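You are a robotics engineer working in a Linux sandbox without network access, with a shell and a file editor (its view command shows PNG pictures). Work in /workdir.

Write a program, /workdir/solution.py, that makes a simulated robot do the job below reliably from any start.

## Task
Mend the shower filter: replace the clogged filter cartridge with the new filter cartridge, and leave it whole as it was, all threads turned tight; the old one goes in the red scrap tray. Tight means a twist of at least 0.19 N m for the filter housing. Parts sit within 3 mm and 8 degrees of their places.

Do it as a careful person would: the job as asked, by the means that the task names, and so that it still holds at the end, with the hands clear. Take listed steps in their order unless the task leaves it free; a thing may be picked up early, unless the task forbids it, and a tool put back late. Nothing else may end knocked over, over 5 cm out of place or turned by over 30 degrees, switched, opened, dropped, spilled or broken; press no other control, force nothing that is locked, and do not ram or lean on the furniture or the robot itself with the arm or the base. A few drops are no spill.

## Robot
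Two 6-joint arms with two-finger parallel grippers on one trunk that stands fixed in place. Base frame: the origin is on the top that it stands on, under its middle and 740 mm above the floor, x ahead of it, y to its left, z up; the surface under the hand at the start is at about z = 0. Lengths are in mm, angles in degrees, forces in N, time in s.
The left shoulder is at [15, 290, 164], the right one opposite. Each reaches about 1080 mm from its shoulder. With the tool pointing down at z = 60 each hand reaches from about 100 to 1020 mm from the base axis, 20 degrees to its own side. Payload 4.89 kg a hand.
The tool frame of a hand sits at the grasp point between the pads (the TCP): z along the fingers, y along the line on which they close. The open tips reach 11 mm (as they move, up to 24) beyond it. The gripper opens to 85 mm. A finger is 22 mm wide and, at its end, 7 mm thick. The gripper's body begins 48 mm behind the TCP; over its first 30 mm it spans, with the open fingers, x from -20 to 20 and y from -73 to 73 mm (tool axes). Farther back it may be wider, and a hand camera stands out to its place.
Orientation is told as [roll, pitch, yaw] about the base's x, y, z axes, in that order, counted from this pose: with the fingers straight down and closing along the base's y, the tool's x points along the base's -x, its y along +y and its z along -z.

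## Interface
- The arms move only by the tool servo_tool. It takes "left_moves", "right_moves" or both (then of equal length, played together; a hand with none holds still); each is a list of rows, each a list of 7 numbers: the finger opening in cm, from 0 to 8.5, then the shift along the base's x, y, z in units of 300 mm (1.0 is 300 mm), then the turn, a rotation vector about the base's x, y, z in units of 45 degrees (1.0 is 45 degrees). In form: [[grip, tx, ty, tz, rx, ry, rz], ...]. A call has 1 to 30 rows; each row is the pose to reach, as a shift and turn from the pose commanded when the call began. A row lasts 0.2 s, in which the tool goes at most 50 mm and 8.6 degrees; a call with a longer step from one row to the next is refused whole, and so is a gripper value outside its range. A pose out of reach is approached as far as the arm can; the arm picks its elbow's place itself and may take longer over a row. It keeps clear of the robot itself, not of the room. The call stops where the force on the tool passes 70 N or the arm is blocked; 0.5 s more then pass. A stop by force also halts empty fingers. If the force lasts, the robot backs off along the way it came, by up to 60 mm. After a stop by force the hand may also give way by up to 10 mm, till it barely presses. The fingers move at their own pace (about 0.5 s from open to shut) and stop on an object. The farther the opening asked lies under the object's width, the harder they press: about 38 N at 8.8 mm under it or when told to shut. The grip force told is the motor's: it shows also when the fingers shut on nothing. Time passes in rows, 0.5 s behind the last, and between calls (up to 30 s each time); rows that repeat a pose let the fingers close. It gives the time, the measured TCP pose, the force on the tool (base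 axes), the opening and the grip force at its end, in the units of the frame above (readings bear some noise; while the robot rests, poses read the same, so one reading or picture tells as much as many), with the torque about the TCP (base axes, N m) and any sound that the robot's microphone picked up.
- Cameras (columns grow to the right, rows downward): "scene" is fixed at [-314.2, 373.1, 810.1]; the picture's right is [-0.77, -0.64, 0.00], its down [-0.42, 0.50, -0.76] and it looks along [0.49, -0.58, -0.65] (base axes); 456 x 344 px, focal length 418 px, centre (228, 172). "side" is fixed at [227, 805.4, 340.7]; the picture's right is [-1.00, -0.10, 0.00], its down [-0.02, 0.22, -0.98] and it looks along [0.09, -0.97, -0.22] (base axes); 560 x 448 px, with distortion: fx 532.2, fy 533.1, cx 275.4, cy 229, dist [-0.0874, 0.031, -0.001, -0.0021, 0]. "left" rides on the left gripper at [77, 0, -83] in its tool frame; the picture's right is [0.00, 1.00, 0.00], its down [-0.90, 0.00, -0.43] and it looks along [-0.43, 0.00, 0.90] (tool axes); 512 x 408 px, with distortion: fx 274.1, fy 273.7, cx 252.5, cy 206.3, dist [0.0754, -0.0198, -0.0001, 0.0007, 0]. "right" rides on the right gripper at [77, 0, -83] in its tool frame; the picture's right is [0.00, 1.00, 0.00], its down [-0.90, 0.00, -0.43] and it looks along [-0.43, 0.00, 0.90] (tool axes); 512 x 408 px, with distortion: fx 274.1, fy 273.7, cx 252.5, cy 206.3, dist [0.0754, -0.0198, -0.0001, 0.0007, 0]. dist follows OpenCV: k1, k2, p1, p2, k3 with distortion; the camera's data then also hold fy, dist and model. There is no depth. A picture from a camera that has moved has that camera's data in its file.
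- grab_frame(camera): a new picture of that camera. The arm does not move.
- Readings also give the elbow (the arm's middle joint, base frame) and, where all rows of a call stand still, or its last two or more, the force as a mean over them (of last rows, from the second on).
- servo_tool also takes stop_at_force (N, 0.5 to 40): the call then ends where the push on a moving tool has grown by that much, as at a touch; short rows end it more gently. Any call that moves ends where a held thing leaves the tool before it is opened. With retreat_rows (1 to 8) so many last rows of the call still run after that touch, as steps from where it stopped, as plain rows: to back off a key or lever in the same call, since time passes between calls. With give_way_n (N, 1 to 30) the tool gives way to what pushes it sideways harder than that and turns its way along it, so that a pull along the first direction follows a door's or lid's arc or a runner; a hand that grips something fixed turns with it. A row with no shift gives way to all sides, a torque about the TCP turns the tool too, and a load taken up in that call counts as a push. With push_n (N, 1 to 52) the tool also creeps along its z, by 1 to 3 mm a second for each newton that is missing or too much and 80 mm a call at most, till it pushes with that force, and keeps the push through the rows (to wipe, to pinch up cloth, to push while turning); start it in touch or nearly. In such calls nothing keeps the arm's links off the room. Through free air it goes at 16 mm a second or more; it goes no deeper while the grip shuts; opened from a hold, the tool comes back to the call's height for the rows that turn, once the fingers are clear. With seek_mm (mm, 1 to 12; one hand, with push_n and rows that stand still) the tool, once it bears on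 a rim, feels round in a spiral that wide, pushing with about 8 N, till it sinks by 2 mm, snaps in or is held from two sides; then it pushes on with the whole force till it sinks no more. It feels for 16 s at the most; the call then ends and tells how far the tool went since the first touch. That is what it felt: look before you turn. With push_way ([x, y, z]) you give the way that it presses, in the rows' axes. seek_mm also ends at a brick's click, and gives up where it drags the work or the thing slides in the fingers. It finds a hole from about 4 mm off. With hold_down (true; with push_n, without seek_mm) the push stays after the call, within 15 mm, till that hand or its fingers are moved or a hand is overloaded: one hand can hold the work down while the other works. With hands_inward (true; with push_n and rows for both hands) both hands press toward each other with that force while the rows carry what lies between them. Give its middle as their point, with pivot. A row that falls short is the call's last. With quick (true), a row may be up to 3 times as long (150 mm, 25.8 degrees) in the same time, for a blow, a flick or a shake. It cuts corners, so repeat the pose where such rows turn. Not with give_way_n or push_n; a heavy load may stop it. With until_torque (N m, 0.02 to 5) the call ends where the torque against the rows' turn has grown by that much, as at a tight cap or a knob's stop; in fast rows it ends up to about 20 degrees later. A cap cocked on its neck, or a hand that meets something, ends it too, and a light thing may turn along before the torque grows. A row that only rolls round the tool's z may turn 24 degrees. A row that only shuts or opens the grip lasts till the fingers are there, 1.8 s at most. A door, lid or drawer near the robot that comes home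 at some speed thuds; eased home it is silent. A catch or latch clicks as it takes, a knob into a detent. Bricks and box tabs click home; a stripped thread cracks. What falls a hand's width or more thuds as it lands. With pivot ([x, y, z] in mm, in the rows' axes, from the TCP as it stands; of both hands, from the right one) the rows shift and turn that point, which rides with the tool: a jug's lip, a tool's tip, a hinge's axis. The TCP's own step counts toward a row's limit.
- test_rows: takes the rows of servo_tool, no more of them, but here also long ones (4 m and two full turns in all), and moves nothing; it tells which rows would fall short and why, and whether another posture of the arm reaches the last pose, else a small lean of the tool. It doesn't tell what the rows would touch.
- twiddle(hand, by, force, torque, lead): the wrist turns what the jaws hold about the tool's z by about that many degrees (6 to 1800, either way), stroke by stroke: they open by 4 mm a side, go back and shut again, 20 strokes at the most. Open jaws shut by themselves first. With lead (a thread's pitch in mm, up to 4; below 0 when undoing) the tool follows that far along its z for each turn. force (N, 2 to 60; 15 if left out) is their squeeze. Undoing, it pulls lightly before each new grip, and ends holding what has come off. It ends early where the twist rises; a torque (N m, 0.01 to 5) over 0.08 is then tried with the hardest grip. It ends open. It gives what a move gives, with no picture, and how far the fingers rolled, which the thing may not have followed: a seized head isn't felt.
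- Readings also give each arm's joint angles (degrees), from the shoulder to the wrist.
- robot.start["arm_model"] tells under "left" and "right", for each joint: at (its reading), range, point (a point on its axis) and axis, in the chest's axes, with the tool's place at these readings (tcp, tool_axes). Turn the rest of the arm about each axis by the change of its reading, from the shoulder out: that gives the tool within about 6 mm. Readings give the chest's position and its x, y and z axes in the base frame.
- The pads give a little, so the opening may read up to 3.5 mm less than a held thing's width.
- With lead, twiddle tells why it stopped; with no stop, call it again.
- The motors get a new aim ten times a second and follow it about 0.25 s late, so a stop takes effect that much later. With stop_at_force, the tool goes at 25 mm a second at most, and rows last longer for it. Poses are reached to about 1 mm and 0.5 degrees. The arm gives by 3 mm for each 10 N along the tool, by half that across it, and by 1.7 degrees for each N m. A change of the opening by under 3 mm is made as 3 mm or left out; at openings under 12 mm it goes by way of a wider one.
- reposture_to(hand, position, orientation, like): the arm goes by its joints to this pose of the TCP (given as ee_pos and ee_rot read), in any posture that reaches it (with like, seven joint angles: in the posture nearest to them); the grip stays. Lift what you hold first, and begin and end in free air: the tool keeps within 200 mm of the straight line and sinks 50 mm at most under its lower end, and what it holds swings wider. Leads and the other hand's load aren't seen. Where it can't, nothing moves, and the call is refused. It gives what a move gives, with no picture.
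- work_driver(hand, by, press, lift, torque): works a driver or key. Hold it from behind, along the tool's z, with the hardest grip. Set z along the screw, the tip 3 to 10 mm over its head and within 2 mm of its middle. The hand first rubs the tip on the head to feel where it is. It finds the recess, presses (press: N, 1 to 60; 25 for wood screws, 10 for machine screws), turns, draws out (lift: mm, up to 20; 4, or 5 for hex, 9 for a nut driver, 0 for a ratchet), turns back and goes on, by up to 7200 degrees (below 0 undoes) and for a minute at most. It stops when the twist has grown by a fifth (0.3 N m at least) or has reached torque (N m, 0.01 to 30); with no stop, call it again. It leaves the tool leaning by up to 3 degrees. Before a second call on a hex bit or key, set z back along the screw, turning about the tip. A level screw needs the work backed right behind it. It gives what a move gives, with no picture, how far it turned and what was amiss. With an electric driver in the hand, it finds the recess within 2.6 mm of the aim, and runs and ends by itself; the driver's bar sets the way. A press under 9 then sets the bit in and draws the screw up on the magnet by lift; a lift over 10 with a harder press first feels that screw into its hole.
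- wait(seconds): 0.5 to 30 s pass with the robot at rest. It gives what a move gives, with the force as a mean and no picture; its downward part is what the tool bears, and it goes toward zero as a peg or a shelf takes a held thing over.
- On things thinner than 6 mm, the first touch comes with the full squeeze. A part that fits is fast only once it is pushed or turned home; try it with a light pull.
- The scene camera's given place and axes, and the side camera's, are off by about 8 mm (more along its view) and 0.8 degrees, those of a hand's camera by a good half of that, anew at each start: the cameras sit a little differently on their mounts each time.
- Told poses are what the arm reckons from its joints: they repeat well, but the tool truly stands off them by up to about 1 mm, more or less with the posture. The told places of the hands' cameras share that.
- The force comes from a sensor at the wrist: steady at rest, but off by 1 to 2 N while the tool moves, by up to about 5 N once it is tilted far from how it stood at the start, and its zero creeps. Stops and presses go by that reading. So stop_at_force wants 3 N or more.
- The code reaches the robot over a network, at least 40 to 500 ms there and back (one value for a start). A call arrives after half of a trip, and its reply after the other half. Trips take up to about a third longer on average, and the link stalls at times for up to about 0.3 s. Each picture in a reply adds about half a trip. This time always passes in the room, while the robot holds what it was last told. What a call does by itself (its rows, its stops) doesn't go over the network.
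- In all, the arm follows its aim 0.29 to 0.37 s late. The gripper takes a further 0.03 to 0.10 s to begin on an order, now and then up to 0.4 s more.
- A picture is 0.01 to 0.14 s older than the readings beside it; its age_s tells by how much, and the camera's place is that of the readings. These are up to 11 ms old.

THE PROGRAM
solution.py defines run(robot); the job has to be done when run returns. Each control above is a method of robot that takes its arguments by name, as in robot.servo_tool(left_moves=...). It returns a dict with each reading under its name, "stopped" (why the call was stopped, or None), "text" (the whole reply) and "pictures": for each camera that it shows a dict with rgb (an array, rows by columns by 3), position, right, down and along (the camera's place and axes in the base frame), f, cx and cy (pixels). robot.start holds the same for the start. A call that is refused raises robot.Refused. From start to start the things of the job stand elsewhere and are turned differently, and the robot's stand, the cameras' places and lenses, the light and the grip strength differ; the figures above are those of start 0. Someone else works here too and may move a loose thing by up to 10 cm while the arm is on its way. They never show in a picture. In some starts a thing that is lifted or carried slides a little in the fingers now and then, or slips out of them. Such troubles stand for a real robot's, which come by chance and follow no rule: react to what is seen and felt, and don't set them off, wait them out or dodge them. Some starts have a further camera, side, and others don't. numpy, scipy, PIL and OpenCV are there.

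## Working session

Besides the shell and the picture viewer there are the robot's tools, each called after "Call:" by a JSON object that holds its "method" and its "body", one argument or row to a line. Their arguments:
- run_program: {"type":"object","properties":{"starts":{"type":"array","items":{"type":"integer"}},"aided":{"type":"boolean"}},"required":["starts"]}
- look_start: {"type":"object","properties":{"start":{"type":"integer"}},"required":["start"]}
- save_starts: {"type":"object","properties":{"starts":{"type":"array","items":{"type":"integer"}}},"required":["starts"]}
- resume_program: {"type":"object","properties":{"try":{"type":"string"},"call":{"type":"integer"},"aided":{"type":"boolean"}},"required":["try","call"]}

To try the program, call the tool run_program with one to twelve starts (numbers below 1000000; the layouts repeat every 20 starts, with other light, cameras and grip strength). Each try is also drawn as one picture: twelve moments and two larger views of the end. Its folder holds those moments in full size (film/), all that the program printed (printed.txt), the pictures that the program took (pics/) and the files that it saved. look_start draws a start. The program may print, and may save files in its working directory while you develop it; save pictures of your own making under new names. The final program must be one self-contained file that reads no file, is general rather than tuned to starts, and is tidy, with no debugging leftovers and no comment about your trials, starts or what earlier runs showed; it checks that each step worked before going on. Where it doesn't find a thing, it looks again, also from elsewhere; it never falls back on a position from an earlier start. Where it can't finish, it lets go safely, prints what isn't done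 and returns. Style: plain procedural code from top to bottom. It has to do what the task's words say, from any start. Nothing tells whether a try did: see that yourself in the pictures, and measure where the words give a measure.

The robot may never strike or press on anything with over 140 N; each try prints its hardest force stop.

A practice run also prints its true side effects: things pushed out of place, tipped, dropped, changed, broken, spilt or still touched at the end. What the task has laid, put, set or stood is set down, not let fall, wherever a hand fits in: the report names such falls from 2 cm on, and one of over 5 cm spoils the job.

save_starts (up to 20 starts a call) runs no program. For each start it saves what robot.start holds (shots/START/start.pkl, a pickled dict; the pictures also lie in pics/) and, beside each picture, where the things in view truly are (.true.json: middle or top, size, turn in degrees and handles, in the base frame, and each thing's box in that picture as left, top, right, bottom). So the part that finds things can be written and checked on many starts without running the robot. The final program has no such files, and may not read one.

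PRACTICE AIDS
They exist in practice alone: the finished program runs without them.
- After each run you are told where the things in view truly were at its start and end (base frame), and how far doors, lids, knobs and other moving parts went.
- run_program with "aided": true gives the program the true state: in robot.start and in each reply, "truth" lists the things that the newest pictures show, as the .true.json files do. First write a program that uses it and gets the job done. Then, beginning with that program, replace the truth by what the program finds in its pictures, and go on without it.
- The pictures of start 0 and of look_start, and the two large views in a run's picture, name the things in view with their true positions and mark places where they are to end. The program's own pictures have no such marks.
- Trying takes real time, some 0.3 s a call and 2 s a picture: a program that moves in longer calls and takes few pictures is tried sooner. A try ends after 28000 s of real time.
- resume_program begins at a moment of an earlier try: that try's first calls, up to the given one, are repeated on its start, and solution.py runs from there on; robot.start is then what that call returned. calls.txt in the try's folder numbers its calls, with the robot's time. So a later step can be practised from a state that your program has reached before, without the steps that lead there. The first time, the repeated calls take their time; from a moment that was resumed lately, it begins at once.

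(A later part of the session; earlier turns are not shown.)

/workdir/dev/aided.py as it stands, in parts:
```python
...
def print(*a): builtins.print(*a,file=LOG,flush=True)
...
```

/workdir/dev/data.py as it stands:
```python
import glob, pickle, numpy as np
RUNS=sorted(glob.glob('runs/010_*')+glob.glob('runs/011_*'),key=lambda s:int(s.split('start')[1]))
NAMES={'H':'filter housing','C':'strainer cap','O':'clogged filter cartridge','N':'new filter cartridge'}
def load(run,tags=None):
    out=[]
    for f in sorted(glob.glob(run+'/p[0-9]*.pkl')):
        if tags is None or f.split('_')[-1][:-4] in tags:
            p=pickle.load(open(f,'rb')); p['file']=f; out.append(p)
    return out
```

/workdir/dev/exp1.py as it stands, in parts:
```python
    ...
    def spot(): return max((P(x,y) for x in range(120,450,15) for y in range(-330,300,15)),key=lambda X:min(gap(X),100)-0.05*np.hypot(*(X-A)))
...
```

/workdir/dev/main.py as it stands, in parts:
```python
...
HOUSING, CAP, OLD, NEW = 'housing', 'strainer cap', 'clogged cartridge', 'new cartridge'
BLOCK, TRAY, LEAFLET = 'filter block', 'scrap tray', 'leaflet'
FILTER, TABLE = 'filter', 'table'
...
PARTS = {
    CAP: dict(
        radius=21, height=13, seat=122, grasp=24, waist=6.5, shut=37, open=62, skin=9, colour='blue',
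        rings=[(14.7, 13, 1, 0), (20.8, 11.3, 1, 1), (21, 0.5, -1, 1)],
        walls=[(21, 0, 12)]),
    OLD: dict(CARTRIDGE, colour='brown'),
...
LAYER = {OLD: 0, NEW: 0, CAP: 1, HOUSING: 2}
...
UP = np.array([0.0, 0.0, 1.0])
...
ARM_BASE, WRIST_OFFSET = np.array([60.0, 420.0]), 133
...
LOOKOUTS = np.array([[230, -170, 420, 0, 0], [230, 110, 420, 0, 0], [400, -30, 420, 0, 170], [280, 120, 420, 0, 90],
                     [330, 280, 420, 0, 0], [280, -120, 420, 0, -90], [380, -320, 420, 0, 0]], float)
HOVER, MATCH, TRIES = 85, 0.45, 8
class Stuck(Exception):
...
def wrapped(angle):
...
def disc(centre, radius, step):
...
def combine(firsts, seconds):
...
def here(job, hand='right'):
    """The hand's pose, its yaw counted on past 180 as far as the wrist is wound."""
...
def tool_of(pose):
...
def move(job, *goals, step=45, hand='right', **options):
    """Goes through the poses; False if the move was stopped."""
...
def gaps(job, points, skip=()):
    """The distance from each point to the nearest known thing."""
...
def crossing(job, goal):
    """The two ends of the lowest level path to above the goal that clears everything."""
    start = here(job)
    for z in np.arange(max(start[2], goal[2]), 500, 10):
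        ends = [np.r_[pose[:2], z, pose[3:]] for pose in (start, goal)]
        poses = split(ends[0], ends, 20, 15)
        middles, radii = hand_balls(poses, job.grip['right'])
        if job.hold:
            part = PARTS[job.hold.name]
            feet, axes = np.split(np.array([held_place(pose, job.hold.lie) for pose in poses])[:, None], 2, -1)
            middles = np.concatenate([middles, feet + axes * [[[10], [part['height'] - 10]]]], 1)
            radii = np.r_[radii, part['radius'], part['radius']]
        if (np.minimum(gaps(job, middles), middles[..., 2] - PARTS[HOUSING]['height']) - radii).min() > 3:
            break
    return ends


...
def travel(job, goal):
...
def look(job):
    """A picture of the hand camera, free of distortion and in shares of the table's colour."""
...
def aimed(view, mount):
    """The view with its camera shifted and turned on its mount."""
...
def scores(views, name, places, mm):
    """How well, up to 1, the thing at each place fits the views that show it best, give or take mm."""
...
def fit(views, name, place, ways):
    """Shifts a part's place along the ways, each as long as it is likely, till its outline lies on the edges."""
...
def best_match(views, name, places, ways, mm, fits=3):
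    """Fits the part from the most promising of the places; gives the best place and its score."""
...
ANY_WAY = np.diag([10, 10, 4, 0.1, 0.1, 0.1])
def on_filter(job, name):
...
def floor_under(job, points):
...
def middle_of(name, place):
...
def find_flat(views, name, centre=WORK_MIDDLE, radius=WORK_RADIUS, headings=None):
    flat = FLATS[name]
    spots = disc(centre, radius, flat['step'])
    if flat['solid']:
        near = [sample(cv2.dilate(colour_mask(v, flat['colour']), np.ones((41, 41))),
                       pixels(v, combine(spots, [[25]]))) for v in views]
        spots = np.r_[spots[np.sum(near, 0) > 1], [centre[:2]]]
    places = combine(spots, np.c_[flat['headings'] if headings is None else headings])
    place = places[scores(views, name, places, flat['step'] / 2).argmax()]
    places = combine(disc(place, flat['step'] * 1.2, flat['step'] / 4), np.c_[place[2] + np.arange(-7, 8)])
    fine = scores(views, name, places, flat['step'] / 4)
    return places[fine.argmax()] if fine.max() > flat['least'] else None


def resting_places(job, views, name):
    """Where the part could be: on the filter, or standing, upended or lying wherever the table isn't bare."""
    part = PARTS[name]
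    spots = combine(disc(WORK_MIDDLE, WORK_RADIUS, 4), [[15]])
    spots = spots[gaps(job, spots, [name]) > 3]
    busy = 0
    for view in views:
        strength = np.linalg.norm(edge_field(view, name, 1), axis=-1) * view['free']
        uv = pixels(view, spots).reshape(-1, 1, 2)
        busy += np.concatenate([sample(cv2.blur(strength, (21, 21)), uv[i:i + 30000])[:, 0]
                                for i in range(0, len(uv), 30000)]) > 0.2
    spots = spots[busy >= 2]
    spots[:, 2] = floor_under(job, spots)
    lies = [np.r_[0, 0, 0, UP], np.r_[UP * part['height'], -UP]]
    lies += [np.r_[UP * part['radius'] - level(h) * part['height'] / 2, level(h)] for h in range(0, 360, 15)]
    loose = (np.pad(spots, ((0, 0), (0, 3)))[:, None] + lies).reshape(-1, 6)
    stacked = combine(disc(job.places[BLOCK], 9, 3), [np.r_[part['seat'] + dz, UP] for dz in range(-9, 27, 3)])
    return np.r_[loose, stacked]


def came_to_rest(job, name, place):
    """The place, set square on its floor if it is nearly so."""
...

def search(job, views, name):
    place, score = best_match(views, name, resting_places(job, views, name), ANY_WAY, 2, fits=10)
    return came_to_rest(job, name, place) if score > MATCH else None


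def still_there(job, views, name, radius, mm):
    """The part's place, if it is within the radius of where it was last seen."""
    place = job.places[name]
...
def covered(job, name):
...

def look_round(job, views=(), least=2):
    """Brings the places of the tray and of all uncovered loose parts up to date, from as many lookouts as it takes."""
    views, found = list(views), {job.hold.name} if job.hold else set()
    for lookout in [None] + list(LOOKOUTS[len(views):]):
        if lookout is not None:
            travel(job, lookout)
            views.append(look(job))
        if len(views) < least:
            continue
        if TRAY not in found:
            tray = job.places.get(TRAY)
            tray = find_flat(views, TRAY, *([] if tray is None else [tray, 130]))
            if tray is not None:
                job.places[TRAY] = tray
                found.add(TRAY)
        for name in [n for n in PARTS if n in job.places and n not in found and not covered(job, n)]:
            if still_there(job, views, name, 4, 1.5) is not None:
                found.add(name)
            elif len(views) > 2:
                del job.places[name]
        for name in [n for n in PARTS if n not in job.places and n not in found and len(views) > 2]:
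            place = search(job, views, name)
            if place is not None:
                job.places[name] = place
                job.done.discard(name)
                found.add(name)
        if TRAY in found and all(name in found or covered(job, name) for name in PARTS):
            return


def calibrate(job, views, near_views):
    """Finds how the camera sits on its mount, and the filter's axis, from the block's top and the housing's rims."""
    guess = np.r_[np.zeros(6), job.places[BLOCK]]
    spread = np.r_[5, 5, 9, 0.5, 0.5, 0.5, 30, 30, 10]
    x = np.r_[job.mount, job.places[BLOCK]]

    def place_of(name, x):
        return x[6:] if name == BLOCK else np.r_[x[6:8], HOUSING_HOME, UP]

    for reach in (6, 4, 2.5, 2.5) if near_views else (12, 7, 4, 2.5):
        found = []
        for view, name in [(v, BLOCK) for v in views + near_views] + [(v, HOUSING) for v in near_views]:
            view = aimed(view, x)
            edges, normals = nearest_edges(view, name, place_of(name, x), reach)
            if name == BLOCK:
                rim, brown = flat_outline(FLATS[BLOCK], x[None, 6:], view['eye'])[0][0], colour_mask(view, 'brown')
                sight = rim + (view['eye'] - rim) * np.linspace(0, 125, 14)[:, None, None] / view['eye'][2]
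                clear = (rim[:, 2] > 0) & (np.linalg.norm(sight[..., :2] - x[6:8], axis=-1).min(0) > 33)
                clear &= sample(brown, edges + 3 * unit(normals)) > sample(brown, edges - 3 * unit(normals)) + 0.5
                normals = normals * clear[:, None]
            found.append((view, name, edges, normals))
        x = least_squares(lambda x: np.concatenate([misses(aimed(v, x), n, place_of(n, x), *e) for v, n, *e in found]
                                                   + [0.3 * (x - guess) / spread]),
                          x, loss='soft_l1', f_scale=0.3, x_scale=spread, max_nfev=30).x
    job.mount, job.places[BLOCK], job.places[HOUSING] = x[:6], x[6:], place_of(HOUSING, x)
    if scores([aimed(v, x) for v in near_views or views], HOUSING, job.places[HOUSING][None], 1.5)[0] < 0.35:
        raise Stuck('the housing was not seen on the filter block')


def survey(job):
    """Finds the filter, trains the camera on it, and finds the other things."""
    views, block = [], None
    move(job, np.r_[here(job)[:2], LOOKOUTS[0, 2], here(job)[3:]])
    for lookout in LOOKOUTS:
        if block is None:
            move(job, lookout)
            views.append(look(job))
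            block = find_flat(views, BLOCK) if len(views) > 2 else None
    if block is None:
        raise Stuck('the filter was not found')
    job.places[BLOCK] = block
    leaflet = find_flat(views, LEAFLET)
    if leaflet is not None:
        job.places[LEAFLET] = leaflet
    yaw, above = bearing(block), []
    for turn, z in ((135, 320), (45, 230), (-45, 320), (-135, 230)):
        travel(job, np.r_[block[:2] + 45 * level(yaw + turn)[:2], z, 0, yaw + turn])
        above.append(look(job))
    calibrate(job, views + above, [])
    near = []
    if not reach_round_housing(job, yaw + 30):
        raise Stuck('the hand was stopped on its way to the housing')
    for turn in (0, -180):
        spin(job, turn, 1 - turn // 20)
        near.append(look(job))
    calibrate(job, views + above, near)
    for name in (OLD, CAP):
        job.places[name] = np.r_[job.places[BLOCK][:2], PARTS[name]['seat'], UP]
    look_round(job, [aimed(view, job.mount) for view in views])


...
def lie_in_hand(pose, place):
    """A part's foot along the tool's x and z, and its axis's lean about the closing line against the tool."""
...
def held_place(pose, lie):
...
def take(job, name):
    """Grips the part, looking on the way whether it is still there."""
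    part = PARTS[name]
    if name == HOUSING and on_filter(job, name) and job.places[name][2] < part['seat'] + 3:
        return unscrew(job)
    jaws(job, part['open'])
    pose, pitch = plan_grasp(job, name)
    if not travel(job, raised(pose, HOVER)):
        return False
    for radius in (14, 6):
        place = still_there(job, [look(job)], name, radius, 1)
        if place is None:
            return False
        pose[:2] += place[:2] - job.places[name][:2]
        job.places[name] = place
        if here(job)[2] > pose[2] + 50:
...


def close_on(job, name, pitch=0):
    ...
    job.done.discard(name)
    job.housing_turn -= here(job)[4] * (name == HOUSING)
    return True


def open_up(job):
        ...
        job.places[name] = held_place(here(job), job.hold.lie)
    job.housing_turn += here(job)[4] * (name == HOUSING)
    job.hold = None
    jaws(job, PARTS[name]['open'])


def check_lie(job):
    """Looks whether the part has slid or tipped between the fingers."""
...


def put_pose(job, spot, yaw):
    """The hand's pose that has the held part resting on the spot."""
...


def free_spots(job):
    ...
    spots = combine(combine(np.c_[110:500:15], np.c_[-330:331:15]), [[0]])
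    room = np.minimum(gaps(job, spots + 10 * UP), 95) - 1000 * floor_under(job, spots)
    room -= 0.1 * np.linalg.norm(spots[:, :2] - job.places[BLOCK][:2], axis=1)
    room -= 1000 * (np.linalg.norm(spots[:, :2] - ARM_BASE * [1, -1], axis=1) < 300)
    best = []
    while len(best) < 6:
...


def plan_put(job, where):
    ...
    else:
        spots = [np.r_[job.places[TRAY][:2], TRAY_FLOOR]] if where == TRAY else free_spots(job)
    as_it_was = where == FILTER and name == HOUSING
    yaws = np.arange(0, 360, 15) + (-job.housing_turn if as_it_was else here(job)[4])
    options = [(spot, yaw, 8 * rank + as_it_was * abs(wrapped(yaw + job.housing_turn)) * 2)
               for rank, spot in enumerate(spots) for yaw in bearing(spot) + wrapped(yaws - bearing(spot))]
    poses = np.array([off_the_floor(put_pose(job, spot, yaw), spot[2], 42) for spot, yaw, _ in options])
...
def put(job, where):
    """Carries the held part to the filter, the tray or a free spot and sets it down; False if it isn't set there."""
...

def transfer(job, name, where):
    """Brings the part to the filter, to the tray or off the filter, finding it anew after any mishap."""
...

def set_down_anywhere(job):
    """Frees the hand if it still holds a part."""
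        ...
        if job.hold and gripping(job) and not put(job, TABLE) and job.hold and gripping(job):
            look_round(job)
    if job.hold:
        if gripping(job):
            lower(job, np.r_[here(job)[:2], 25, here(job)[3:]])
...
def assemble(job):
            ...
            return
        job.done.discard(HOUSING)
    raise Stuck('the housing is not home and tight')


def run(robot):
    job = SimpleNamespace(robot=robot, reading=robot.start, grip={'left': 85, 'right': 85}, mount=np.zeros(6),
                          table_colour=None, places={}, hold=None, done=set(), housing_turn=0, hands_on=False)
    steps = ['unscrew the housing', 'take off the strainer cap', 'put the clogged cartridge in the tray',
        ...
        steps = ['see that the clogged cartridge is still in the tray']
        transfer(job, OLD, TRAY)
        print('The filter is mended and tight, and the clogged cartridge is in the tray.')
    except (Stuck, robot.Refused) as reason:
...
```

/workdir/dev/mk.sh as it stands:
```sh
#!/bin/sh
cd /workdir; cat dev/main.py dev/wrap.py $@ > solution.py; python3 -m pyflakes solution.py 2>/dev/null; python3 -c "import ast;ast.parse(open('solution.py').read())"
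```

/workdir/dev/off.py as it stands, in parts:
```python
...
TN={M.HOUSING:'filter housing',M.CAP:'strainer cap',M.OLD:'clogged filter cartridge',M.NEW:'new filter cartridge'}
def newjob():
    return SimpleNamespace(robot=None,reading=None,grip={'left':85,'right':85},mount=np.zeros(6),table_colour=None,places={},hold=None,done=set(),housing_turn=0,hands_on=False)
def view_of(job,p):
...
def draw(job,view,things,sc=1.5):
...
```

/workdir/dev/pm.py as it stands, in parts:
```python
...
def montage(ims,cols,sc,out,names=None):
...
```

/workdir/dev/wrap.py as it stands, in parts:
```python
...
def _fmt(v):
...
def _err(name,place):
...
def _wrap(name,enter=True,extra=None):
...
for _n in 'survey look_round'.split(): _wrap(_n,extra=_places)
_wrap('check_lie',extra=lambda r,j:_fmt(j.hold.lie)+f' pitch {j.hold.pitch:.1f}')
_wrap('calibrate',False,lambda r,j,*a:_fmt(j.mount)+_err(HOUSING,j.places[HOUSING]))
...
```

```bash
cd /workdir && cat >> dev/off.py <<'EOF'
def restore(f):
    """job and view as they were when a wrapped run took this picture"""
    p=pickle.load(open(glob.glob(f+'*')[0],'rb')); job=newjob()
    job.mount=p['mount']; job.places=dict(p['places']); job.table_colour=p['table']
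    job.hold=p['hold'] and SimpleNamespace(**p['hold'])
    return job,view_of(job,p)
def true_place(p,name):
    t=p['truth'][TN[name]]; return np.r_[np.array(t['centre'])-[0,0,M.PARTS[name]['height']/2],0,0,1]
EOF
cat > dev/t9.py <<'EOF'
from off import *
ims=[]
for f in ['p57','p17','p10','p72']:
    job,v=restore('runs/013_start0/'+f)
    n=job.hold.name; pl=M.held_place(M.here(job),job.hold.lie)
    ways=np.diag([3,3,3,.05,.05,.05])
    ft=M.fit([v],n,pl,ways)
    print(n,pl,ft,true_place(v['p'],n),np.round(M.scores([v],n,np.array([pl,ft]),0.5)*100))
    ims.append(draw(job,v,[(n,pl),(n,ft)],2)[200:816,250:780])
montage(ims,4,0.8,'pics/m.png')
EOF
python3 dev/t9.py
```

```text
strainer cap [ 239.6 -137.7  122.6    0.    -0.     1. ] [ 237.  -138.   119.5    0.    -0.     1. ] [ 240.  -138.   122.5    0.     0.     1. ] [78. 85.]
strainer cap [199.9 300.2 152.    0.    0.    1. ] [200.8 300.4 150.9  -0.   -0.    1. ] [200.  300.  152.5   0.    0.    1. ] [86. 90.]
housing [364.  210.1 162.3   0.    0.    1. ] [364.  210.4 160.4   0.   -0.    1. ] [364. 210. 160.   0.   0.   1.] [43. 63.]
housing [202.9 -49.8 120.5   0.    0.    1. ] [201.9 -49.2 120.4   0.   -0.    1. ] [203. -50. 121.   0.   0.   1.] [52. 68.]
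```

View /workdir/pics/m.png

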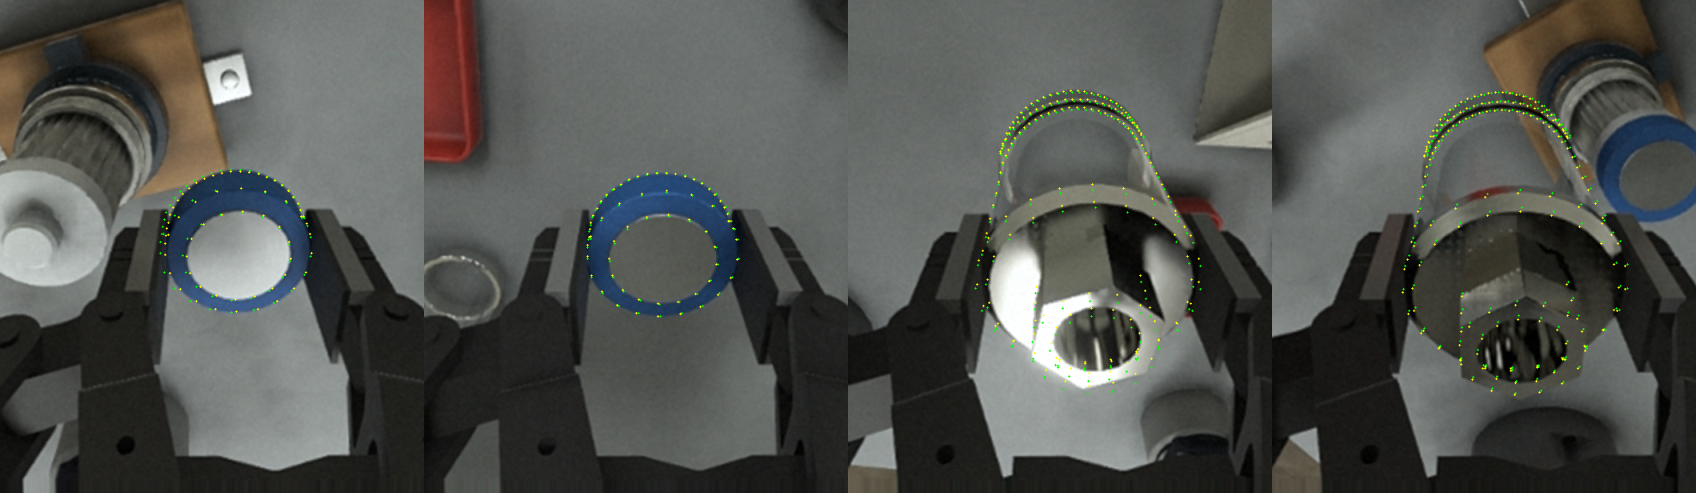

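```bash
cd /workdir && cat > dev/t10.py <<'EOF'
from off import *
for run in RUNS:
    out=[]
    for p in load(run):
        if p['tag'].startswith('held'):
            k=p['tag'][4]; t=p['truth'][NAMES[k]]
            tool=Rot.from_euler('xyz',p['rot'],degrees=True)*Rot.from_rotvec([0,np.pi,0])
            d=tool.inv().apply(np.array(t['centre'])-p['tcp'])
            out.append(f"{p['tag'][4:]}{d[0]:4.1f},{d[1]:4.1f},{d[2]:4.1f} t{t['tilt']}")
    print(run[9:],' | '.join(out))
EOF
python3 dev/t10.py
```

```text
start1 H 0.3, 0.2,29.3 t0 | C-0.3, 0.1,17.4 t1 | O 0.4, 0.0,36.5 t0 | N 0.5, 0.4,36.7 t0 | C-0.0,-0.2,18.5 t0 | H 0.4,-0.3,28.9 t0
start2 H-0.3,-0.0,28.6 t0 | C 0.1, 0.4,18.1 t0 | O 0.4, 0.2,36.2 t0 | N-0.7, 0.6,36.6 t0 | C-0.3, 0.3,18.3 t0 | H-0.4, 0.0,28.1 t1
start3 H 0.4,-0.1,30.2 t0 | C 0.5,-0.7,18.0 t1 | O-1.1,-0.6,36.8 t0 | N-0.6,-0.9,36.2 t1 | C-0.2,-0.1,17.6 t0 | H-0.3,-0.6,27.9 t1
start4 H-0.0, 0.1,29.0 t0 | C-0.2, 0.4,18.4 t0 | O-0.6,-0.4,36.3 t1 | N-0.5, 0.4,36.0 t0 | C 0.3,-0.6,17.7 t0 | H-1.3,-0.7,28.0 t0
start5 H-0.4, 0.1,28.7 t0 | C 0.4, 0.2,18.9 t0 | O-0.6,-0.1,36.4 t0 | N-0.0, 0.2,35.2 t0 | C-1.0, 0.0,18.0 t0 | H 0.0,-0.5,28.0 t0
start6 H-0.1, 0.3,29.3 t0 | C-0.3,-0.4,18.6 t1 | O-0.8, 0.2,36.8 t1 | N 0.4,-0.1,36.4 t0 | C 0.2, 0.5,17.0 t0 | H-1.2,-0.6,28.1 t0
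start7 H 0.0, 0.0,29.8 t0 | C-0.1,-0.3,17.1 t1 | O-0.0, 0.3,36.1 t1 | N 1.0, 0.3,39.1 t0 | C-0.6,-0.4,16.9 t1 | H 0.4, 0.7,28.3 t0
start8 H-0.1,-0.9,29.3 t1 | C-0.1,-0.1,17.2 t1 | O-2.0, 0.1,35.7 t0 | N-0.1,-0.8,35.8 t0 | C-0.3,-0.1,19.3 t3 | H-0.0,-0.1,27.9 t1
start10 H-0.3,-0.0,28.0 t0 | C 0.3,-0.3,17.1 t0 | O-1.0,-0.2,35.3 t0 | N-0.8, 0.3,37.1 t0 | C-0.1,-0.4,17.0 t0 | H 1.1, 0.5,28.5 t0
start11 H 0.5,-0.4,28.7 t0 | C-0.3,-0.4,17.4 t1 | O-0.9, 0.2,36.5 t0 | N-0.7,-0.3,37.2 t0 | C 0.4,-0.8,17.6 t0 | H-0.5, 0.0,28.7 t0
start12 H 0.5,-0.3,29.2 t0 | C 0.2,-0.2,18.1 t0 | O-1.0,-0.6,36.1 t0 | N-0.5, 0.4,35.6 t0 | C-0.0, 0.4,17.8 t0 | H-0.2, 0.1,28.3 t0
start13 H 0.7, 0.3,30.1 t0 | C-0.1, 0.2,18.8 t0 | O 0.1, 0.1,36.8 t1 | N-0.5,-0.0,36.3 t0 | C-0.2, 0.2,17.2 t1 | H-0.5, 0.8,28.9 t0
start14 H 0.4,-0.3,29.4 t0 | C-0.1, 0.4,17.8 t0 | O-0.0,-0.1,36.4 t0 | N-0.4, 0.4,36.3 t1 | C-0.4, 0.1,18.4 t0 | H-0.8, 0.3,28.1 t0
start15 H-0.7, 0.4,30.0 t0 | C-0.4,-0.4,17.8 t0 | O-0.5, 0.4,36.1 t0
start16 H-0.1, 0.0,28.9 t0 | C 0.0,-0.0,16.9 t0 | O-0.4, 0.6,36.8 t0 | N-0.6, 0.2,36.3 t0 | C-1.0, 0.2,17.5 t0 | H 0.0,-0.3,28.5 t0
start17 H 0.3, 0.2,29.6 t1 | C-0.6, 0.5,18.3 t0 | O-0.4, 0.4,36.0 t0 | N 0.2, 0.3,36.7 t0 | C-0.5,-0.5,17.3 t1 | H 0.1, 0.1,27.1 t0
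start18 H-0.1, 0.6,29.0 t0 | C 0.2, 0.5,17.2 t0 | O 0.0, 0.2,35.8 t0 | N 0.2, 0.1,35.7 t0 | C-0.4,-0.3,17.1 t0 | H-1.1, 0.1,28.1 t0
start19 H-0.0,-0.4,28.3 t0 | C-0.0, 0.2,17.4 t0 | O 0.4, 0.4,36.3 t0 | N 1.1, 0.0,35.9 t0 | C-0.4,-0.3,17.7 t0 | H 0.5, 0.3,28.2 t0
```

```bash
cd /workdir && python3 - <<'EOF'
import re
s=open('dev/main.py').read()
a=s.index('def check_lie(job):'); b=s.index('def put_pose(')
s=s[:a]+'''def slid_places(pose, place, slides):
    """The held part's place after each slide: sunk, tipped between the pads, and shifted along the tool's x and y."""
    tool = tool_of(pose)
    pad = pose[:3] + tool.apply([0, 0, 10])
    turns = Rot.from_rotvec(slides[:, 1:2] * tool.apply([0, 1, 0]), degrees=True)
    shifts = tool.apply(np.pad(slides[:, 2:], ((0, 0), (0, 1)))) - slides[:, :1] * UP
    return np.c_[pad + shifts + turns.apply(place[:3] - pad), turns.apply(place[3:])]


def check_lie(job):
    """Looks whether the part has sunk or tipped between the fingers, and believes so only on clear evidence."""
    view, pose, hold = look(job), here(job), job.hold
    slides = combine(combine(np.c_[0:15], np.c_[-18:19]), disc(np.zeros(2), 1.2, 0.8))
    places = slid_places(pose, held_place(pose, hold.lie), slides)
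    fits = scores([view], hold.name, places, 0.5) - np.abs(slides) @ [0.01, 0.015, 0.02, 0]
    if fits.max() > MATCH and fits.max() > fits[np.abs(slides[:, :2]).max(1) <= 1].max() + 0.05:
        hold.lie = lie_in_hand(pose, places[fits.argmax()])


'''+s[b:]
open('dev/main.py','w').write(s)
EOF
cat > dev/t11.py <<'EOF'
from off import *
cal=pickle.load(open('dev/cal.pkl','rb'))
KN={'H':M.HOUSING,'C':M.CAP,'O':M.OLD,'N':M.NEW}
rng=np.random.default_rng(0)
for run in RUNS:
    out=[]
    ps=load(run); job=newjob(); view_of(job,ps[0]); job.mount=np.array(cal[run][:6])
    for p in ps:
        if p['tag'].startswith('held') and p['hand']=='right':
            n=KN[p['tag'][4]]; v=view_of(job,p); pose=M.here(job)
            lie0=np.array([0,M.PARTS[n]['grasp']+(n==M.HOUSING and not out),0.])
            o=p['tag'][4]
            for d in ([0,0,0,0],[-4,rng.choice([-6,6]),0,0]):
                lie=M.lie_in_hand(pose,M.slid_places(pose,M.held_place(pose,lie0),np.array([d],float))[0])
                job.hold=SimpleNamespace(name=n,lie=lie,pitch=0); M.check_lie(job)
                e=job.hold.lie-lie0
                o+=' ok' if np.abs(e).max()<0.01 else ' %.0f,%.0f,%.0f'%tuple(e)+('!' if (job.hold.lie==lie).all() else '')
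            out.append(o.ljust(22))
    print(run[9:].ljust(8),'|'.join(out),flush=True)
EOF
python3 -c "
import pickle;c=pickle.load(open('dev/cal.pkl','rb'));k=list(c)[0];print(k,c[k])"; python3 dev/t11.py
```

```text
runs/010_start1 [-4.10826703e+00  1.23794039e+00 -1.24462832e+00  6.19497307e-02
  4.28069362e-01 -2.81854480e-01  2.99963296e-06  3.05258231e+02
 -8.07495187e+01  1.44517880e-01  2.33219749e+01  1.47146368e+01
  2.10000000e+01]
start1   H ok 0,-1,0           |C ok 1,-4,6!          |O ok 1,1,1            |N ok -0,1,0           |C ok -1,1,-1          |H ok -7,-4,-6!        
start2   H ok -2,-1,-1         |C ok -2,-0,-2         |O ok -2,0,-1          |N ok -0,-1,-0         |C ok 1,-4,6!          |H ok 7,-4,6!          
start3   H ok 7,-4,6!          |C ok 1,-1,3           |O ok 2,-0,2           |N ok -1,0,-1          |C ok 1,-1,4           |H ok 7,-4,6!          
start4   H ok 7,-4,6!          |C ok 1,-1,2           |O ok -2,-1,-1         |N ok -1,-1,-1         |C ok 1,-1,3           |H ok -2,-1,-1         
start5   H ok -7,-4,-6!        |C ok 1,-0,3           |O ok -1,0,-1          |N ok -2,0,-1          |C ok 1,-4,6!          |H ok 0,0,0            
start6   H ok 7,-4,6!          |C ok -1,0,-1          |O ok -2,-1,-1         |N ok 0,-1,0           |C ok -2,1,-3          |H ok -0,-2,-0         
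start7   H ok -7,-4,-6!        |C ok -1,0,-1          |O ok -0,0,0           |N 1,4,0 -2,4,-2       |C ok -2,1,-4          |H ok -7,-4,-6!        
start8   H ok -7,-4,-6!        |C ok -1,0,-2          |O ok -1,-1,-1         |N ok -0,0,-0          |C ok 0,1,-0           |H ok 7,-4,6!          
start10  H ok -7,-4,-6!        |C ok 1,-1,3           |O ok -1,-1,-1         |N ok -1,0,-0          |C ok -2,1,-3          |H ok 7,-4,6!          
start11  H ok 7,-4,6!          |C ok 1,-1,1           |O ok -2,0,-1          |N ok -0,1,0           |C ok 0,1,3            |H ok 7,-4,6!          
start12  H ok 7,-4,6!          |C ok 2,-1,2           |O ok 0,-1,-0          |N ok 0,-1,-0          |C ok 1,1,2            |H ok -7,-4,-6!        
start13  H ok 7,-4,6!          |C ok 1,0,2            |O ok -0,1,-0          |N ok -0,0,-0          |C ok -1,0,-0          |H ok -7,-4,-6!        
start14  H ok -1,-1,-1         |C ok -1,0,-2          |O ok -0,0,0           |N ok -1,0,-1          |C ok -1,1,0           |H ok 0,-2,0           
start15  H ok 7,-4,6!          |C ok -1,-1,-1         |O ok -0,-2,-0         
start16  H ok 7,-4,6!          |C ok -1,1,-4          |O ok -0,1,0           |N ok 0,0,-0           |C ok 0,-0,3           |H ok 7,-4,6!          
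start17  H ok -7,-4,-6!        |C ok 1,-4,6!          |O ok -2,-1,-1         |N ok -2,0,-1          |C ok 1,-4,6!          |H ok -7,-4,-6!        
start18  H ok -7,-4,-6!        |C ok 1,-1,3           |O ok 0,0,0            |N ok -0,0,0           |C ok -1,0,0           |H ok -7,-4,-6!        
start19  H ok 7,-4,6!          |C ok -1,2,-5          |O ok 0,1,0            |N ok 1,2,1            |C ok -1,1,-1          |H ok 7,-4,6!          
```

```bash
cd /workdir && cat > dev/t12.py <<'EOF'
from off import *
cal=pickle.load(open('dev/cal.pkl','rb'))
ims=[]
for run in RUNS:
    out=[]
    ps=load(run); job=newjob(); view_of(job,ps[0]); job.mount=np.array(cal[run][:6])
    for p in ps:
        if p['tag']=='heldH' and p['hand']=='right':
            n=M.HOUSING; v=view_of(job,p); pose=M.here(job)
            lie0=np.array([0,M.PARTS[n]['grasp']+(not out),0.])
            slides = M.combine(M.combine(np.c_[-10:11], np.c_[-14:15]), M.disc(np.zeros(2), 1.2, 0.8))
            pl=M.slid_places(pose,M.held_place(pose,lie0),slides)
            s=M.scores([v],n,pl,0.5); far=(np.abs(slides[:,:2])>[3,3]).any(1); i=np.argmax(s*far)
            out.append(f'best {s.max():.2f} {slides[s.argmax()]} far {s[i]:.2f} {slides[i]}'.ljust(66))
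            if len(ims)<12: ims.append(draw(job,v,[(n,pl[s.argmax()])],2)[250:750,330:700])
    print(run[9:].ljust(8),'|'.join(out),flush=True)
montage(ims,6,0.85,'pics/m.png')
EOF
python3 dev/t12.py
```

```text
start1   best 0.60 [-1.  -1.   0.   0.8] far 0.49 [-2.  -4.  -0.8  0.8]    |best 0.60 [0.  0.  0.8 0.8] far 0.50 [-2.  -4.   0.   0.8]        
start2   best 0.60 [-1.  0.  0.  0.] far 0.44 [-3.  -4.  -0.8 -0.8]        |best 0.57 [ 0.   0.  -0.8  0. ] far 0.44 [-4.  -6.  -0.8 -0.8]    
start3   best 0.55 [ 0. -1.  0.  0.] far 0.47 [-3.  -5.   0.  -0.8]        |best 0.54 [0. 0. 0. 0.] far 0.48 [-4.  -4.   0.8 -0.8]            
start4   best 0.54 [-1. -1.  0.  0.] far 0.48 [-4.  -4.   0.8  0.8]        |best 0.60 [-1.   0.  -0.8  0. ] far 0.48 [-5. -4.  0.  0.]        
start5   best 0.56 [-1. -1.  0.  0.] far 0.44 [-2.  -4.  -0.8  0. ]        |best 0.61 [0. 0. 0. 0.] far 0.43 [-2.  -5.  -0.8  0.8]            
start6   best 0.58 [-1.   0.   0.  -0.8] far 0.51 [-2.  -4.  -0.8  0. ]    |best 0.60 [-1.   0.  -0.8  0. ] far 0.50 [-4.  -2.   0.  -0.8]    
start7   best 0.57 [0.  0.  0.8 0. ] far 0.42 [-3.  -5.   0.8  0.8]        |best 0.54 [0.  1.  0.8 0. ] far 0.37 [-2.  -5.  -0.8  0. ]        
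start8   best 0.53 [-1. -1.  0.  0.] far 0.42 [-2.  -4.  -0.8  0. ]        |best 0.57 [ 0.  -1.   0.   0.8] far 0.49 [-1.  -4.  -0.8  0.8]    
start10  best 0.58 [-1.   0.   0.  -0.8] far 0.51 [-4.  -4.   0.  -0.8]    |best 0.52 [0.  0.  0.8 0. ] far 0.47 [-4.  -7.   0.  -0.8]        
start11  best 0.52 [ 0. -1.  0.  0.] far 0.41 [-1.  -4.  -0.8  0. ]        |best 0.56 [0.  0.  0.8 0.8] far 0.44 [ 0.  -4.  -0.8  0. ]        
start12  best 0.60 [0.  0.  0.8 0.8] far 0.49 [ 0.  -4.  -0.8  0. ]        |best 0.60 [0.  0.  0.8 0.8] far 0.51 [-1.  -5.  -0.8  0.8]        
start13  best 0.58 [ 0.  -1.   0.8 -0.8] far 0.51 [ 1.  -4.  -0.8 -0.8]    |best 0.56 [ 0.  -2.  -0.8 -0.8] far 0.49 [-1.  -4.  -0.8 -0.8]    
start14  best 0.67 [-1.   0.   0.8 -0.8] far 0.55 [-2.  -4.  -0.8 -0.8]    |best 0.61 [-1.   0.   0.  -0.8] far 0.47 [-4.  -3.   0.8 -0.8]    
start15  best 0.56 [-1.  -1.  -0.8  0.8] far 0.47 [-3.  -4.  -0.8  0. ]    
start16  best 0.54 [0.  0.  0.8 0.8] far 0.46 [ 0.  -4.  -0.8  0. ]        |best 0.57 [1.  0.  0.8 0. ] far 0.52 [ 0. -4.  0.  0.]            
start17  best 0.62 [ 1.   0.  -0.8  0. ] far 0.50 [-4.  -5.   0.8 -0.8]    |best 0.53 [ 0.   0.  -0.8  0. ] far 0.45 [-3.  -4.  -0.8  0. ]    
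start18  best 0.56 [0.  0.  0.8 0.8] far 0.53 [ 0.  -4.  -0.8  0.8]        |best 0.52 [-1.  -2.  -0.8  0.8] far 0.42 [-2.  -4.  -0.8  0.8]    
start19  best 0.56 [0.  0.  0.8 0.8] far 0.50 [ 0.  -4.  -0.8  0.8]        |best 0.57 [ 0.  -4.  -0.8  0.8] far 0.57 [ 0.  -4.  -0.8  0.8]    
```

View /workdir/pics/m.png

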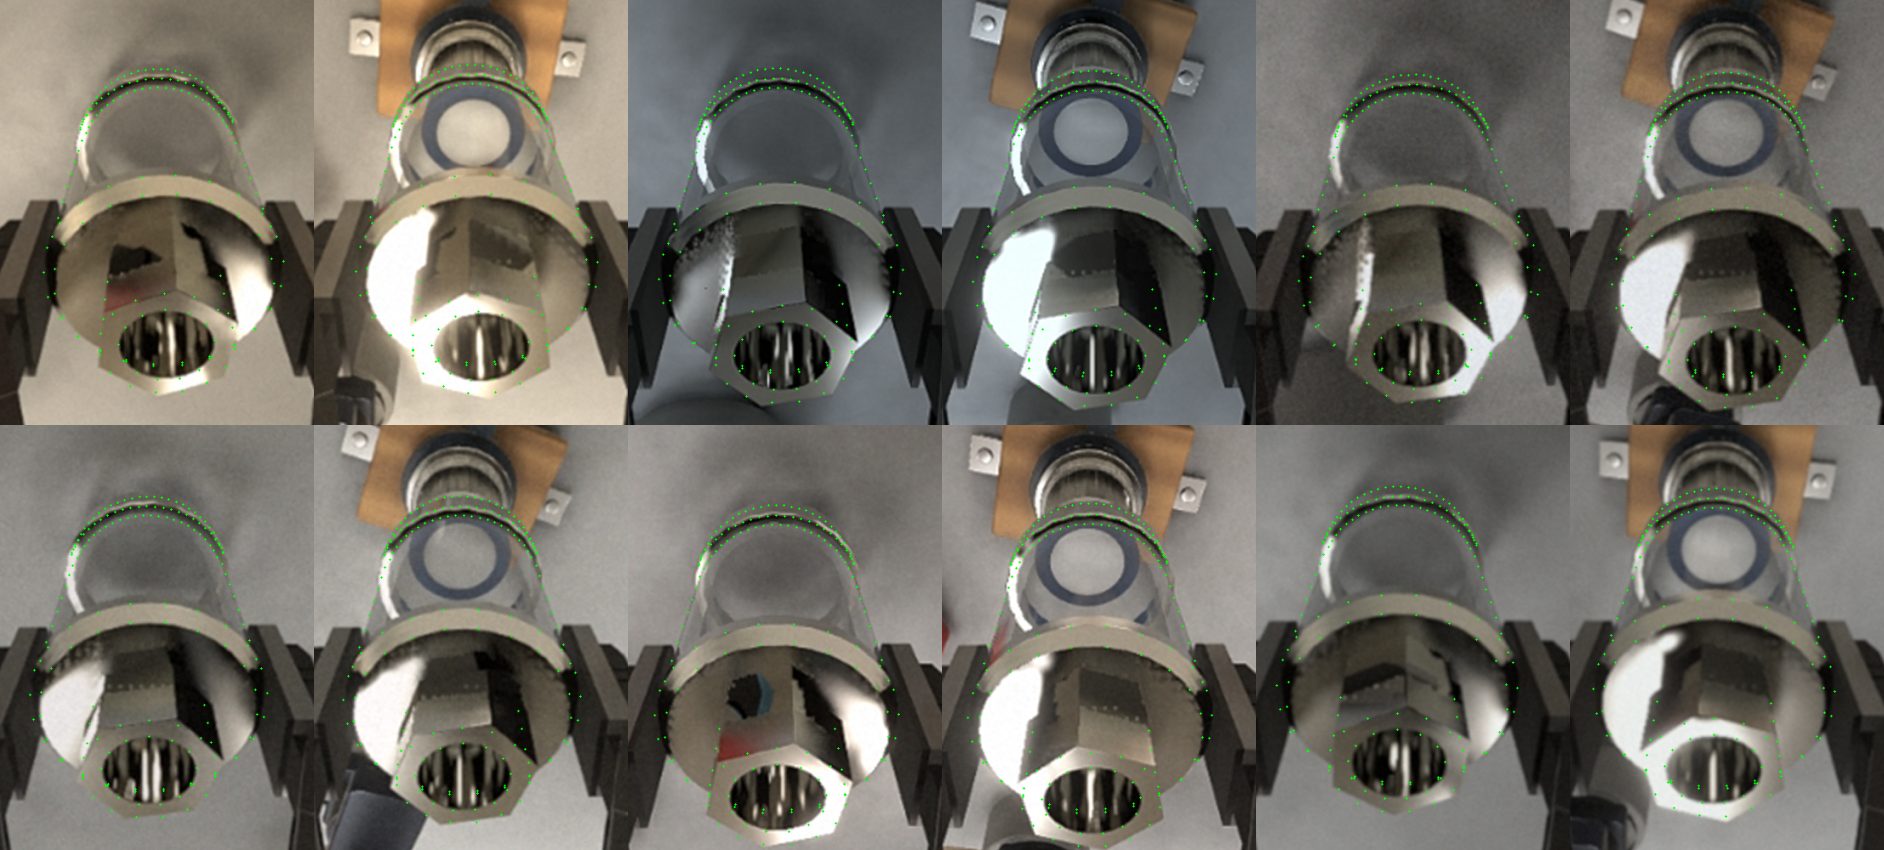

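```bash
cd /workdir && python3 - <<'EOF'
s=open('dev/main.py').read()
def rep(a,b,n=1):
    global s
    assert s.count(a)==n,(a,s.count(a))
    s=s.replace(a,b)
rep("- np.abs(slides) @ [0.01, 0.015, 0.02, 0]\n    if fits.max() > MATCH and fits.max() > fits[np.abs(slides[:, :2]).max(1) <= 1].max() + 0.05:",
    "- np.abs(slides) @ [0.003, 0.003, 0.02, 0]\n    if fits.max() > max(MATCH, fits[np.abs(slides[:, :2]).max(1) <= 1].max() + 0.05):")
open('dev/main.py','w').write(s)
EOF
python3 dev/t11.py
```

```text
start1   H ok 0,-1,0           |C ok 1,-2,2           |O ok 1,1,1            |N ok -0,1,0           |C ok -1,1,0           |H ok 0,0,-0           
start2   H ok -2,-1,-1         |C ok -1,0,-1          |O ok -1,1,0           |N ok -0,-1,-0         |C ok -0,-1,2          |H ok -0,0,-0          
start3   H ok 0,0,-0           |C ok -0,0,2           |O ok -1,-1,-1         |N ok -1,0,-1          |C ok 1,-1,3           |H ok -1,-1,-1         
start4   H ok 0,-1,0           |C ok 1,-1,1           |O ok -2,0,-1          |N ok -1,-1,-1         |C ok -0,0,2           |H ok -2,-1,-1         
start5   H ok -0,0,0           |C ok -0,1,2           |O ok -1,0,-1          |N ok -2,0,-1          |C ok -0,0,0           |H ok 0,0,0            
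start6   H ok -1,-1,-1         |C ok -0,0,0           |O ok -2,-1,-1         |N ok 0,-1,0           |C ok -1,1,0           |H ok -0,-2,-0         
start7   H ok -1,0,-1          |C ok -0,0,-0          |O ok -0,0,0           |N 1,4,0 1,5,1         |C ok -2,1,-4          |H ok -2,0,-1          
start8   H ok -0,0,0           |C ok -1,0,-1          |O ok -1,0,-0          |N ok -0,0,-0          |C -1,3,-1 -1,2,-1     |H ok -2,-1,-2         
start10  H ok -7,-4,-6!        |C ok -0,0,1           |O ok -1,-1,-1         |N ok -1,0,-0          |C ok -2,1,-2          |H ok 1,1,1            
start11  H ok 0,0,0            |C ok 0,-1,0           |O ok -1,1,-0          |N ok -0,1,0           |C ok -0,1,2           |H ok 2,1,1            
start12  H ok 0,-1,-1          |C ok 0,0,-0           |O ok -0,0,-0          |N ok -0,1,-0          |C ok 1,1,1            |H ok 0,0,0            
start13  H ok -1,0,-1          |C ok 1,0,1            |O ok -0,1,-0          |N ok -0,0,-0          |C ok -1,0,1           |H ok -2,0,-1          
start14  H ok -0,0,0           |C ok -0,0,1           |O ok -0,0,0           |N ok -1,0,-1          |C ok -1,1,2           |H ok -0,-1,0          
start15  H ok -0,-1,-0         |C ok -1,-1,-0         |O ok -0,-2,-0         
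start16  H ok -1,0,-1          |C ok -1,0,-1          |O ok -0,1,0           |N ok 0,0,-0           |C ok -0,0,2           |H ok 0,0,-1           
start17  H ok -2,0,-1          |C ok -0,-1,2          |O ok -2,-1,-1         |N ok -1,1,0           |C ok 0,-2,3           |H ok 1,0,1            
start18  H ok -7,-4,-6!        |C ok 1,-1,1           |O ok 0,0,0            |N ok -0,1,0           |C ok -1,1,1           |H ok -0,0,0           
start19  H ok 1,-1,0           |C ok -1,2,-4          |O ok -1,1,-1          |N ok 1,2,1            |C ok -0,1,1           |H ok -5,-1,-4         
```

```bash
cd /workdir && cat > dev/ed.py <<'EOF'
class Ed:
    def __init__(s,f='/workdir/dev/main.py'): s.f=f; s.s=open(f).read()
    def rep(s,a,b,n=1):
        assert s.s.count(a)==n,(a,s.s.count(a))
        s.s=s.s.replace(a,b)
    def between(s,a,b,new):
        i=s.s.index(a); j=s.s.index(b,i+1); s.s=s.s[:i]+new+s.s[j:]
    def save(s): open(s.f,'w').write(s.s)
EOF
cd dev && python3 - <<'EOF'
from ed import Ed
e=Ed()
e.rep("""        hold.lie = lie_in_hand(pose, places[fits.argmax()])
""","""        lie = lie_in_hand(pose, places[fits.argmax()])
        hold.pitch -= wrapped(lie[2] - hold.lie[2])
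        hold.lie = lie
""")
e.rep('''    """The two ends of the lowest level path to above the goal that clears everything."""
    start = here(job)
    for z in np.arange(max(start[2], goal[2]), 500, 10):
        ends = [np.r_[pose[:2], z, pose[3:]] for pose in (start, goal)]''','''    """The two ends of the lowest straight path from above the hand to above the goal that clears everything."""
    start = here(job)
    for z in range(100, 500, 10):
        ends = [np.r_[pose[:2], max(pose[2], z), pose[3:]] for pose in (start, goal)]''')
e.rep("spots[np.sum(near, 0) > 1]","spots[np.sum(near, 0) > min(len(views), 2) - 0.5]")
e.rep("""    stacked = combine(disc(job.places[BLOCK], 9, 3), [np.r_[part['seat'] + dz, UP] for dz in range(-9, 27, 3)])
""","""    if any(on_filter(job, other) for other in PARTS if LAYER[other] >= LAYER[name]):
        return loose
    stacked = combine(disc(job.places[BLOCK], 9, 3), [np.r_[part['seat'] + dz, UP] for dz in range(-9, 27, 3)])
""")
e.between("def look_round(","def calibrate(",'''def find_again(job, views, name):
    """Looks for a flat thing round its last place, or everywhere if it has none; False if it isn't seen."""
    last = job.places.get(name)
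    if last is None:
        place = find_flat(views, name)
    else:
        place = find_flat(views, name, last, 115, last[2] + np.arange(-32, 33, 8))
    if place is not None:
        job.places[name] = place
    return place is not None


def look_round(job, views=()):
    """Brings the places of the tray and of all uncovered parts up to date, from as many lookouts as it takes."""
    views, found = list(views), {job.hold.name} if job.hold else set()
    while True:
        if len(views) > 1:
            if TRAY not in found and find_again(job, views, TRAY):
                found.add(TRAY)
            for name in [n for n in PARTS if n in job.places and n not in found and not covered(job, n)]:
                if still_there(job, views, name, 4, 1.5):
                    found.add(name)
                elif len(views) > 2:
                    del job.places[name]
        if len(views) > 2:
            for name in [n for n in PARTS if n not in job.places and n not in found]:
                job.done.discard(name)
                if search(job, views, name):
                    found.add(name)
        if len(views) == len(LOOKOUTS) or (TRAY in found and all(n in found or covered(job, n) for n in PARTS)):
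            return
        travel(job, LOOKOUTS[len(views)])
        views.append(look(job))


''')
e.rep('''def search(job, views, name):
    place, score = best_match(views, name, resting_places(job, views, name), ANY_WAY, 2, fits=10)
    return came_to_rest(job, name, place) if score > MATCH else None
''','''def search(job, views, name):
    """Looks for a part everywhere; False if it isn't seen."""
    place, score = best_match(views, name, resting_places(job, views, name), ANY_WAY, 2, fits=10)
    if score > MATCH:
        job.places[name] = came_to_rest(job, name, place)
    return score > MATCH
''')
e.rep("if still_there(job, views, name, 4, 1.5):","if still_there(job, views, name, 4, 1.5) is not None:")
e.between("def survey(job):","    yaw, above = bearing",'''def survey(job):
    """Finds the filter, trains the camera on it, and finds the other things."""
    views = []
    move(job, np.r_[here(job)[:2], LOOKOUTS[0, 2], here(job)[3:]])
    while len(views) < len(LOOKOUTS) and not (BLOCK in job.places and LEAFLET in job.places):
        move(job, LOOKOUTS[len(views)])
        views.append(look(job))
        for name in (BLOCK, LEAFLET):
            if len(views) > 2 and name not in job.places:
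                find_again(job, views, name)
    if BLOCK not in job.places:
        raise Stuck('the filter was not found')
    block = job.places[BLOCK]
''')
e.rep("""    look_round(job, [aimed(view, job.mount) for view in views])
""","""    views = [aimed(view, job.mount) for view in views]
    find_again(job, views, LEAFLET)
    look_round(job, views)
""")
e.rep("""        if place is None:
            return False
        pose[:2] +=""","""        if place is None:
            del job.places[name]
            return False
        pose[:2] +=""")
e.rep("    job.housing_turn -= here(job)[4] * (name == HOUSING)\n","    job.turned[name] -= here(job)[4]\n")
e.rep("    job.housing_turn += here(job)[4] * (name == HOUSING)\n","    job.turned[name] += here(job)[4]\n")
e.rep("""    as_it_was = where == FILTER and name == HOUSING
    yaws = np.arange(0, 360, 15) + (-job.housing_turn if as_it_was else here(job)[4])
    options = [(spot, yaw, 8 * rank + as_it_was * abs(wrapped(yaw + job.housing_turn)) * 2)
""","""    as_it_was = where == FILTER and name != NEW
    yaws = np.arange(0, 360, 15) + (-job.turned[name] if as_it_was else here(job)[4])
    options = [(spot, yaw, 8 * rank + as_it_was * abs(wrapped(yaw + job.turned[name])) * 2)
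""")
e.rep("""    room = np.minimum(gaps(job, spots + 10 * UP), 95) - 1000 * floor_under(job, spots)
""","""    room = np.minimum(gaps(job, spots + 10 * UP), 80) - 1000 * floor_under(job, spots)
""")
e.rep("""    room -= 1000 * (np.linalg.norm(spots[:, :2] - ARM_BASE * [1, -1], axis=1) < 300)
""","""    room -= 1000 * (np.abs(np.linalg.norm(spots[:, :2] - ARM_BASE * [1, -1], axis=1) - 490) > 210)
""")
e.rep('''def check_lie(job):
    """Looks whether the part has sunk or tipped between the fingers, and believes so only on clear evidence."""
    view, pose, hold = look(job), here(job), job.hold''','''def check_lie(job, view):
    """Sees whether the part has sunk or tipped between the fingers, and believes so only on clear evidence."""
    pose, hold = here(job), job.hold''')
e.rep("""    check_lie(job)
    pose = off_the_floor""","""    view = look(job)
    check_lie(job, view)
    if where == TRAY and find_again(job, [view], TRAY) and np.linalg.norm(job.places[TRAY][:2] - spot[:2]) > 12:
        return False
    pose = off_the_floor""")
e.between("def transfer(","def set_down_anywhere",'''def arrived(job, name, where):
    if name not in job.places:
        return False
    if where == TABLE:
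        return not on_filter(job, name)
    return name in job.done and (where == FILTER or floor_under(job, middle_of(name, job.places[name])) > 0)


def transfer(job, name, where):
    """Brings the part to the filter, to the tray or off the filter, finding it anew after any mishap."""
    for _ in range(TRIES):
        if arrived(job, name, where):
            return
        if where == FILTER and not all(below in job.done for below in (NEW, CAP) if LAYER[below] < LAYER[name]):
            return
        if name in job.places and (where != TRAY or TRAY in job.places) and take(job, name):
            straight = abs(job.hold.pitch) + abs(job.hold.lie[2]) < 25
            there = TABLE if where == FILTER and not straight else where
            if put(job, there) and there != TABLE:
                job.done.add(name)
            set_down_anywhere(job)
        look_round(job)
    if not arrived(job, name, where):
        raise Stuck(f'the {name} could not be moved' if name in job.places else f'the {name} was not found')


''')
e.rep("""        job.done.discard(HOUSING)
    raise""","""        job.done.discard(HOUSING)
        look_round(job)
    raise""")
e.rep("done=set(), housing_turn=0, hands_on=False)","done=set(), turned=dict.fromkeys(PARTS, 0))")
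e.rep("""        transfer(job, OLD, TRAY)
        print(""","""        look_round(job)
        transfer(job, OLD, TRAY)
        print(""")
e.save()
e=Ed('wrap.py')
e.rep("lambda r,j:_fmt(j.hold.lie)","lambda r,j,v:_fmt(j.hold.lie)+_err(j.hold.name,held_place(here(j),j.hold.lie))")
e.rep("_wrap('check_lie',extra","_wrap('check_lie',False,extra")
e.save()
e=Ed('off.py'); e.rep("housing_turn=0,hands_on=False","turned=dict.fromkeys(M.PARTS,0)"); e.save()
EOF
cd .. && dev/mk.sh
```

```text
(no output)
```

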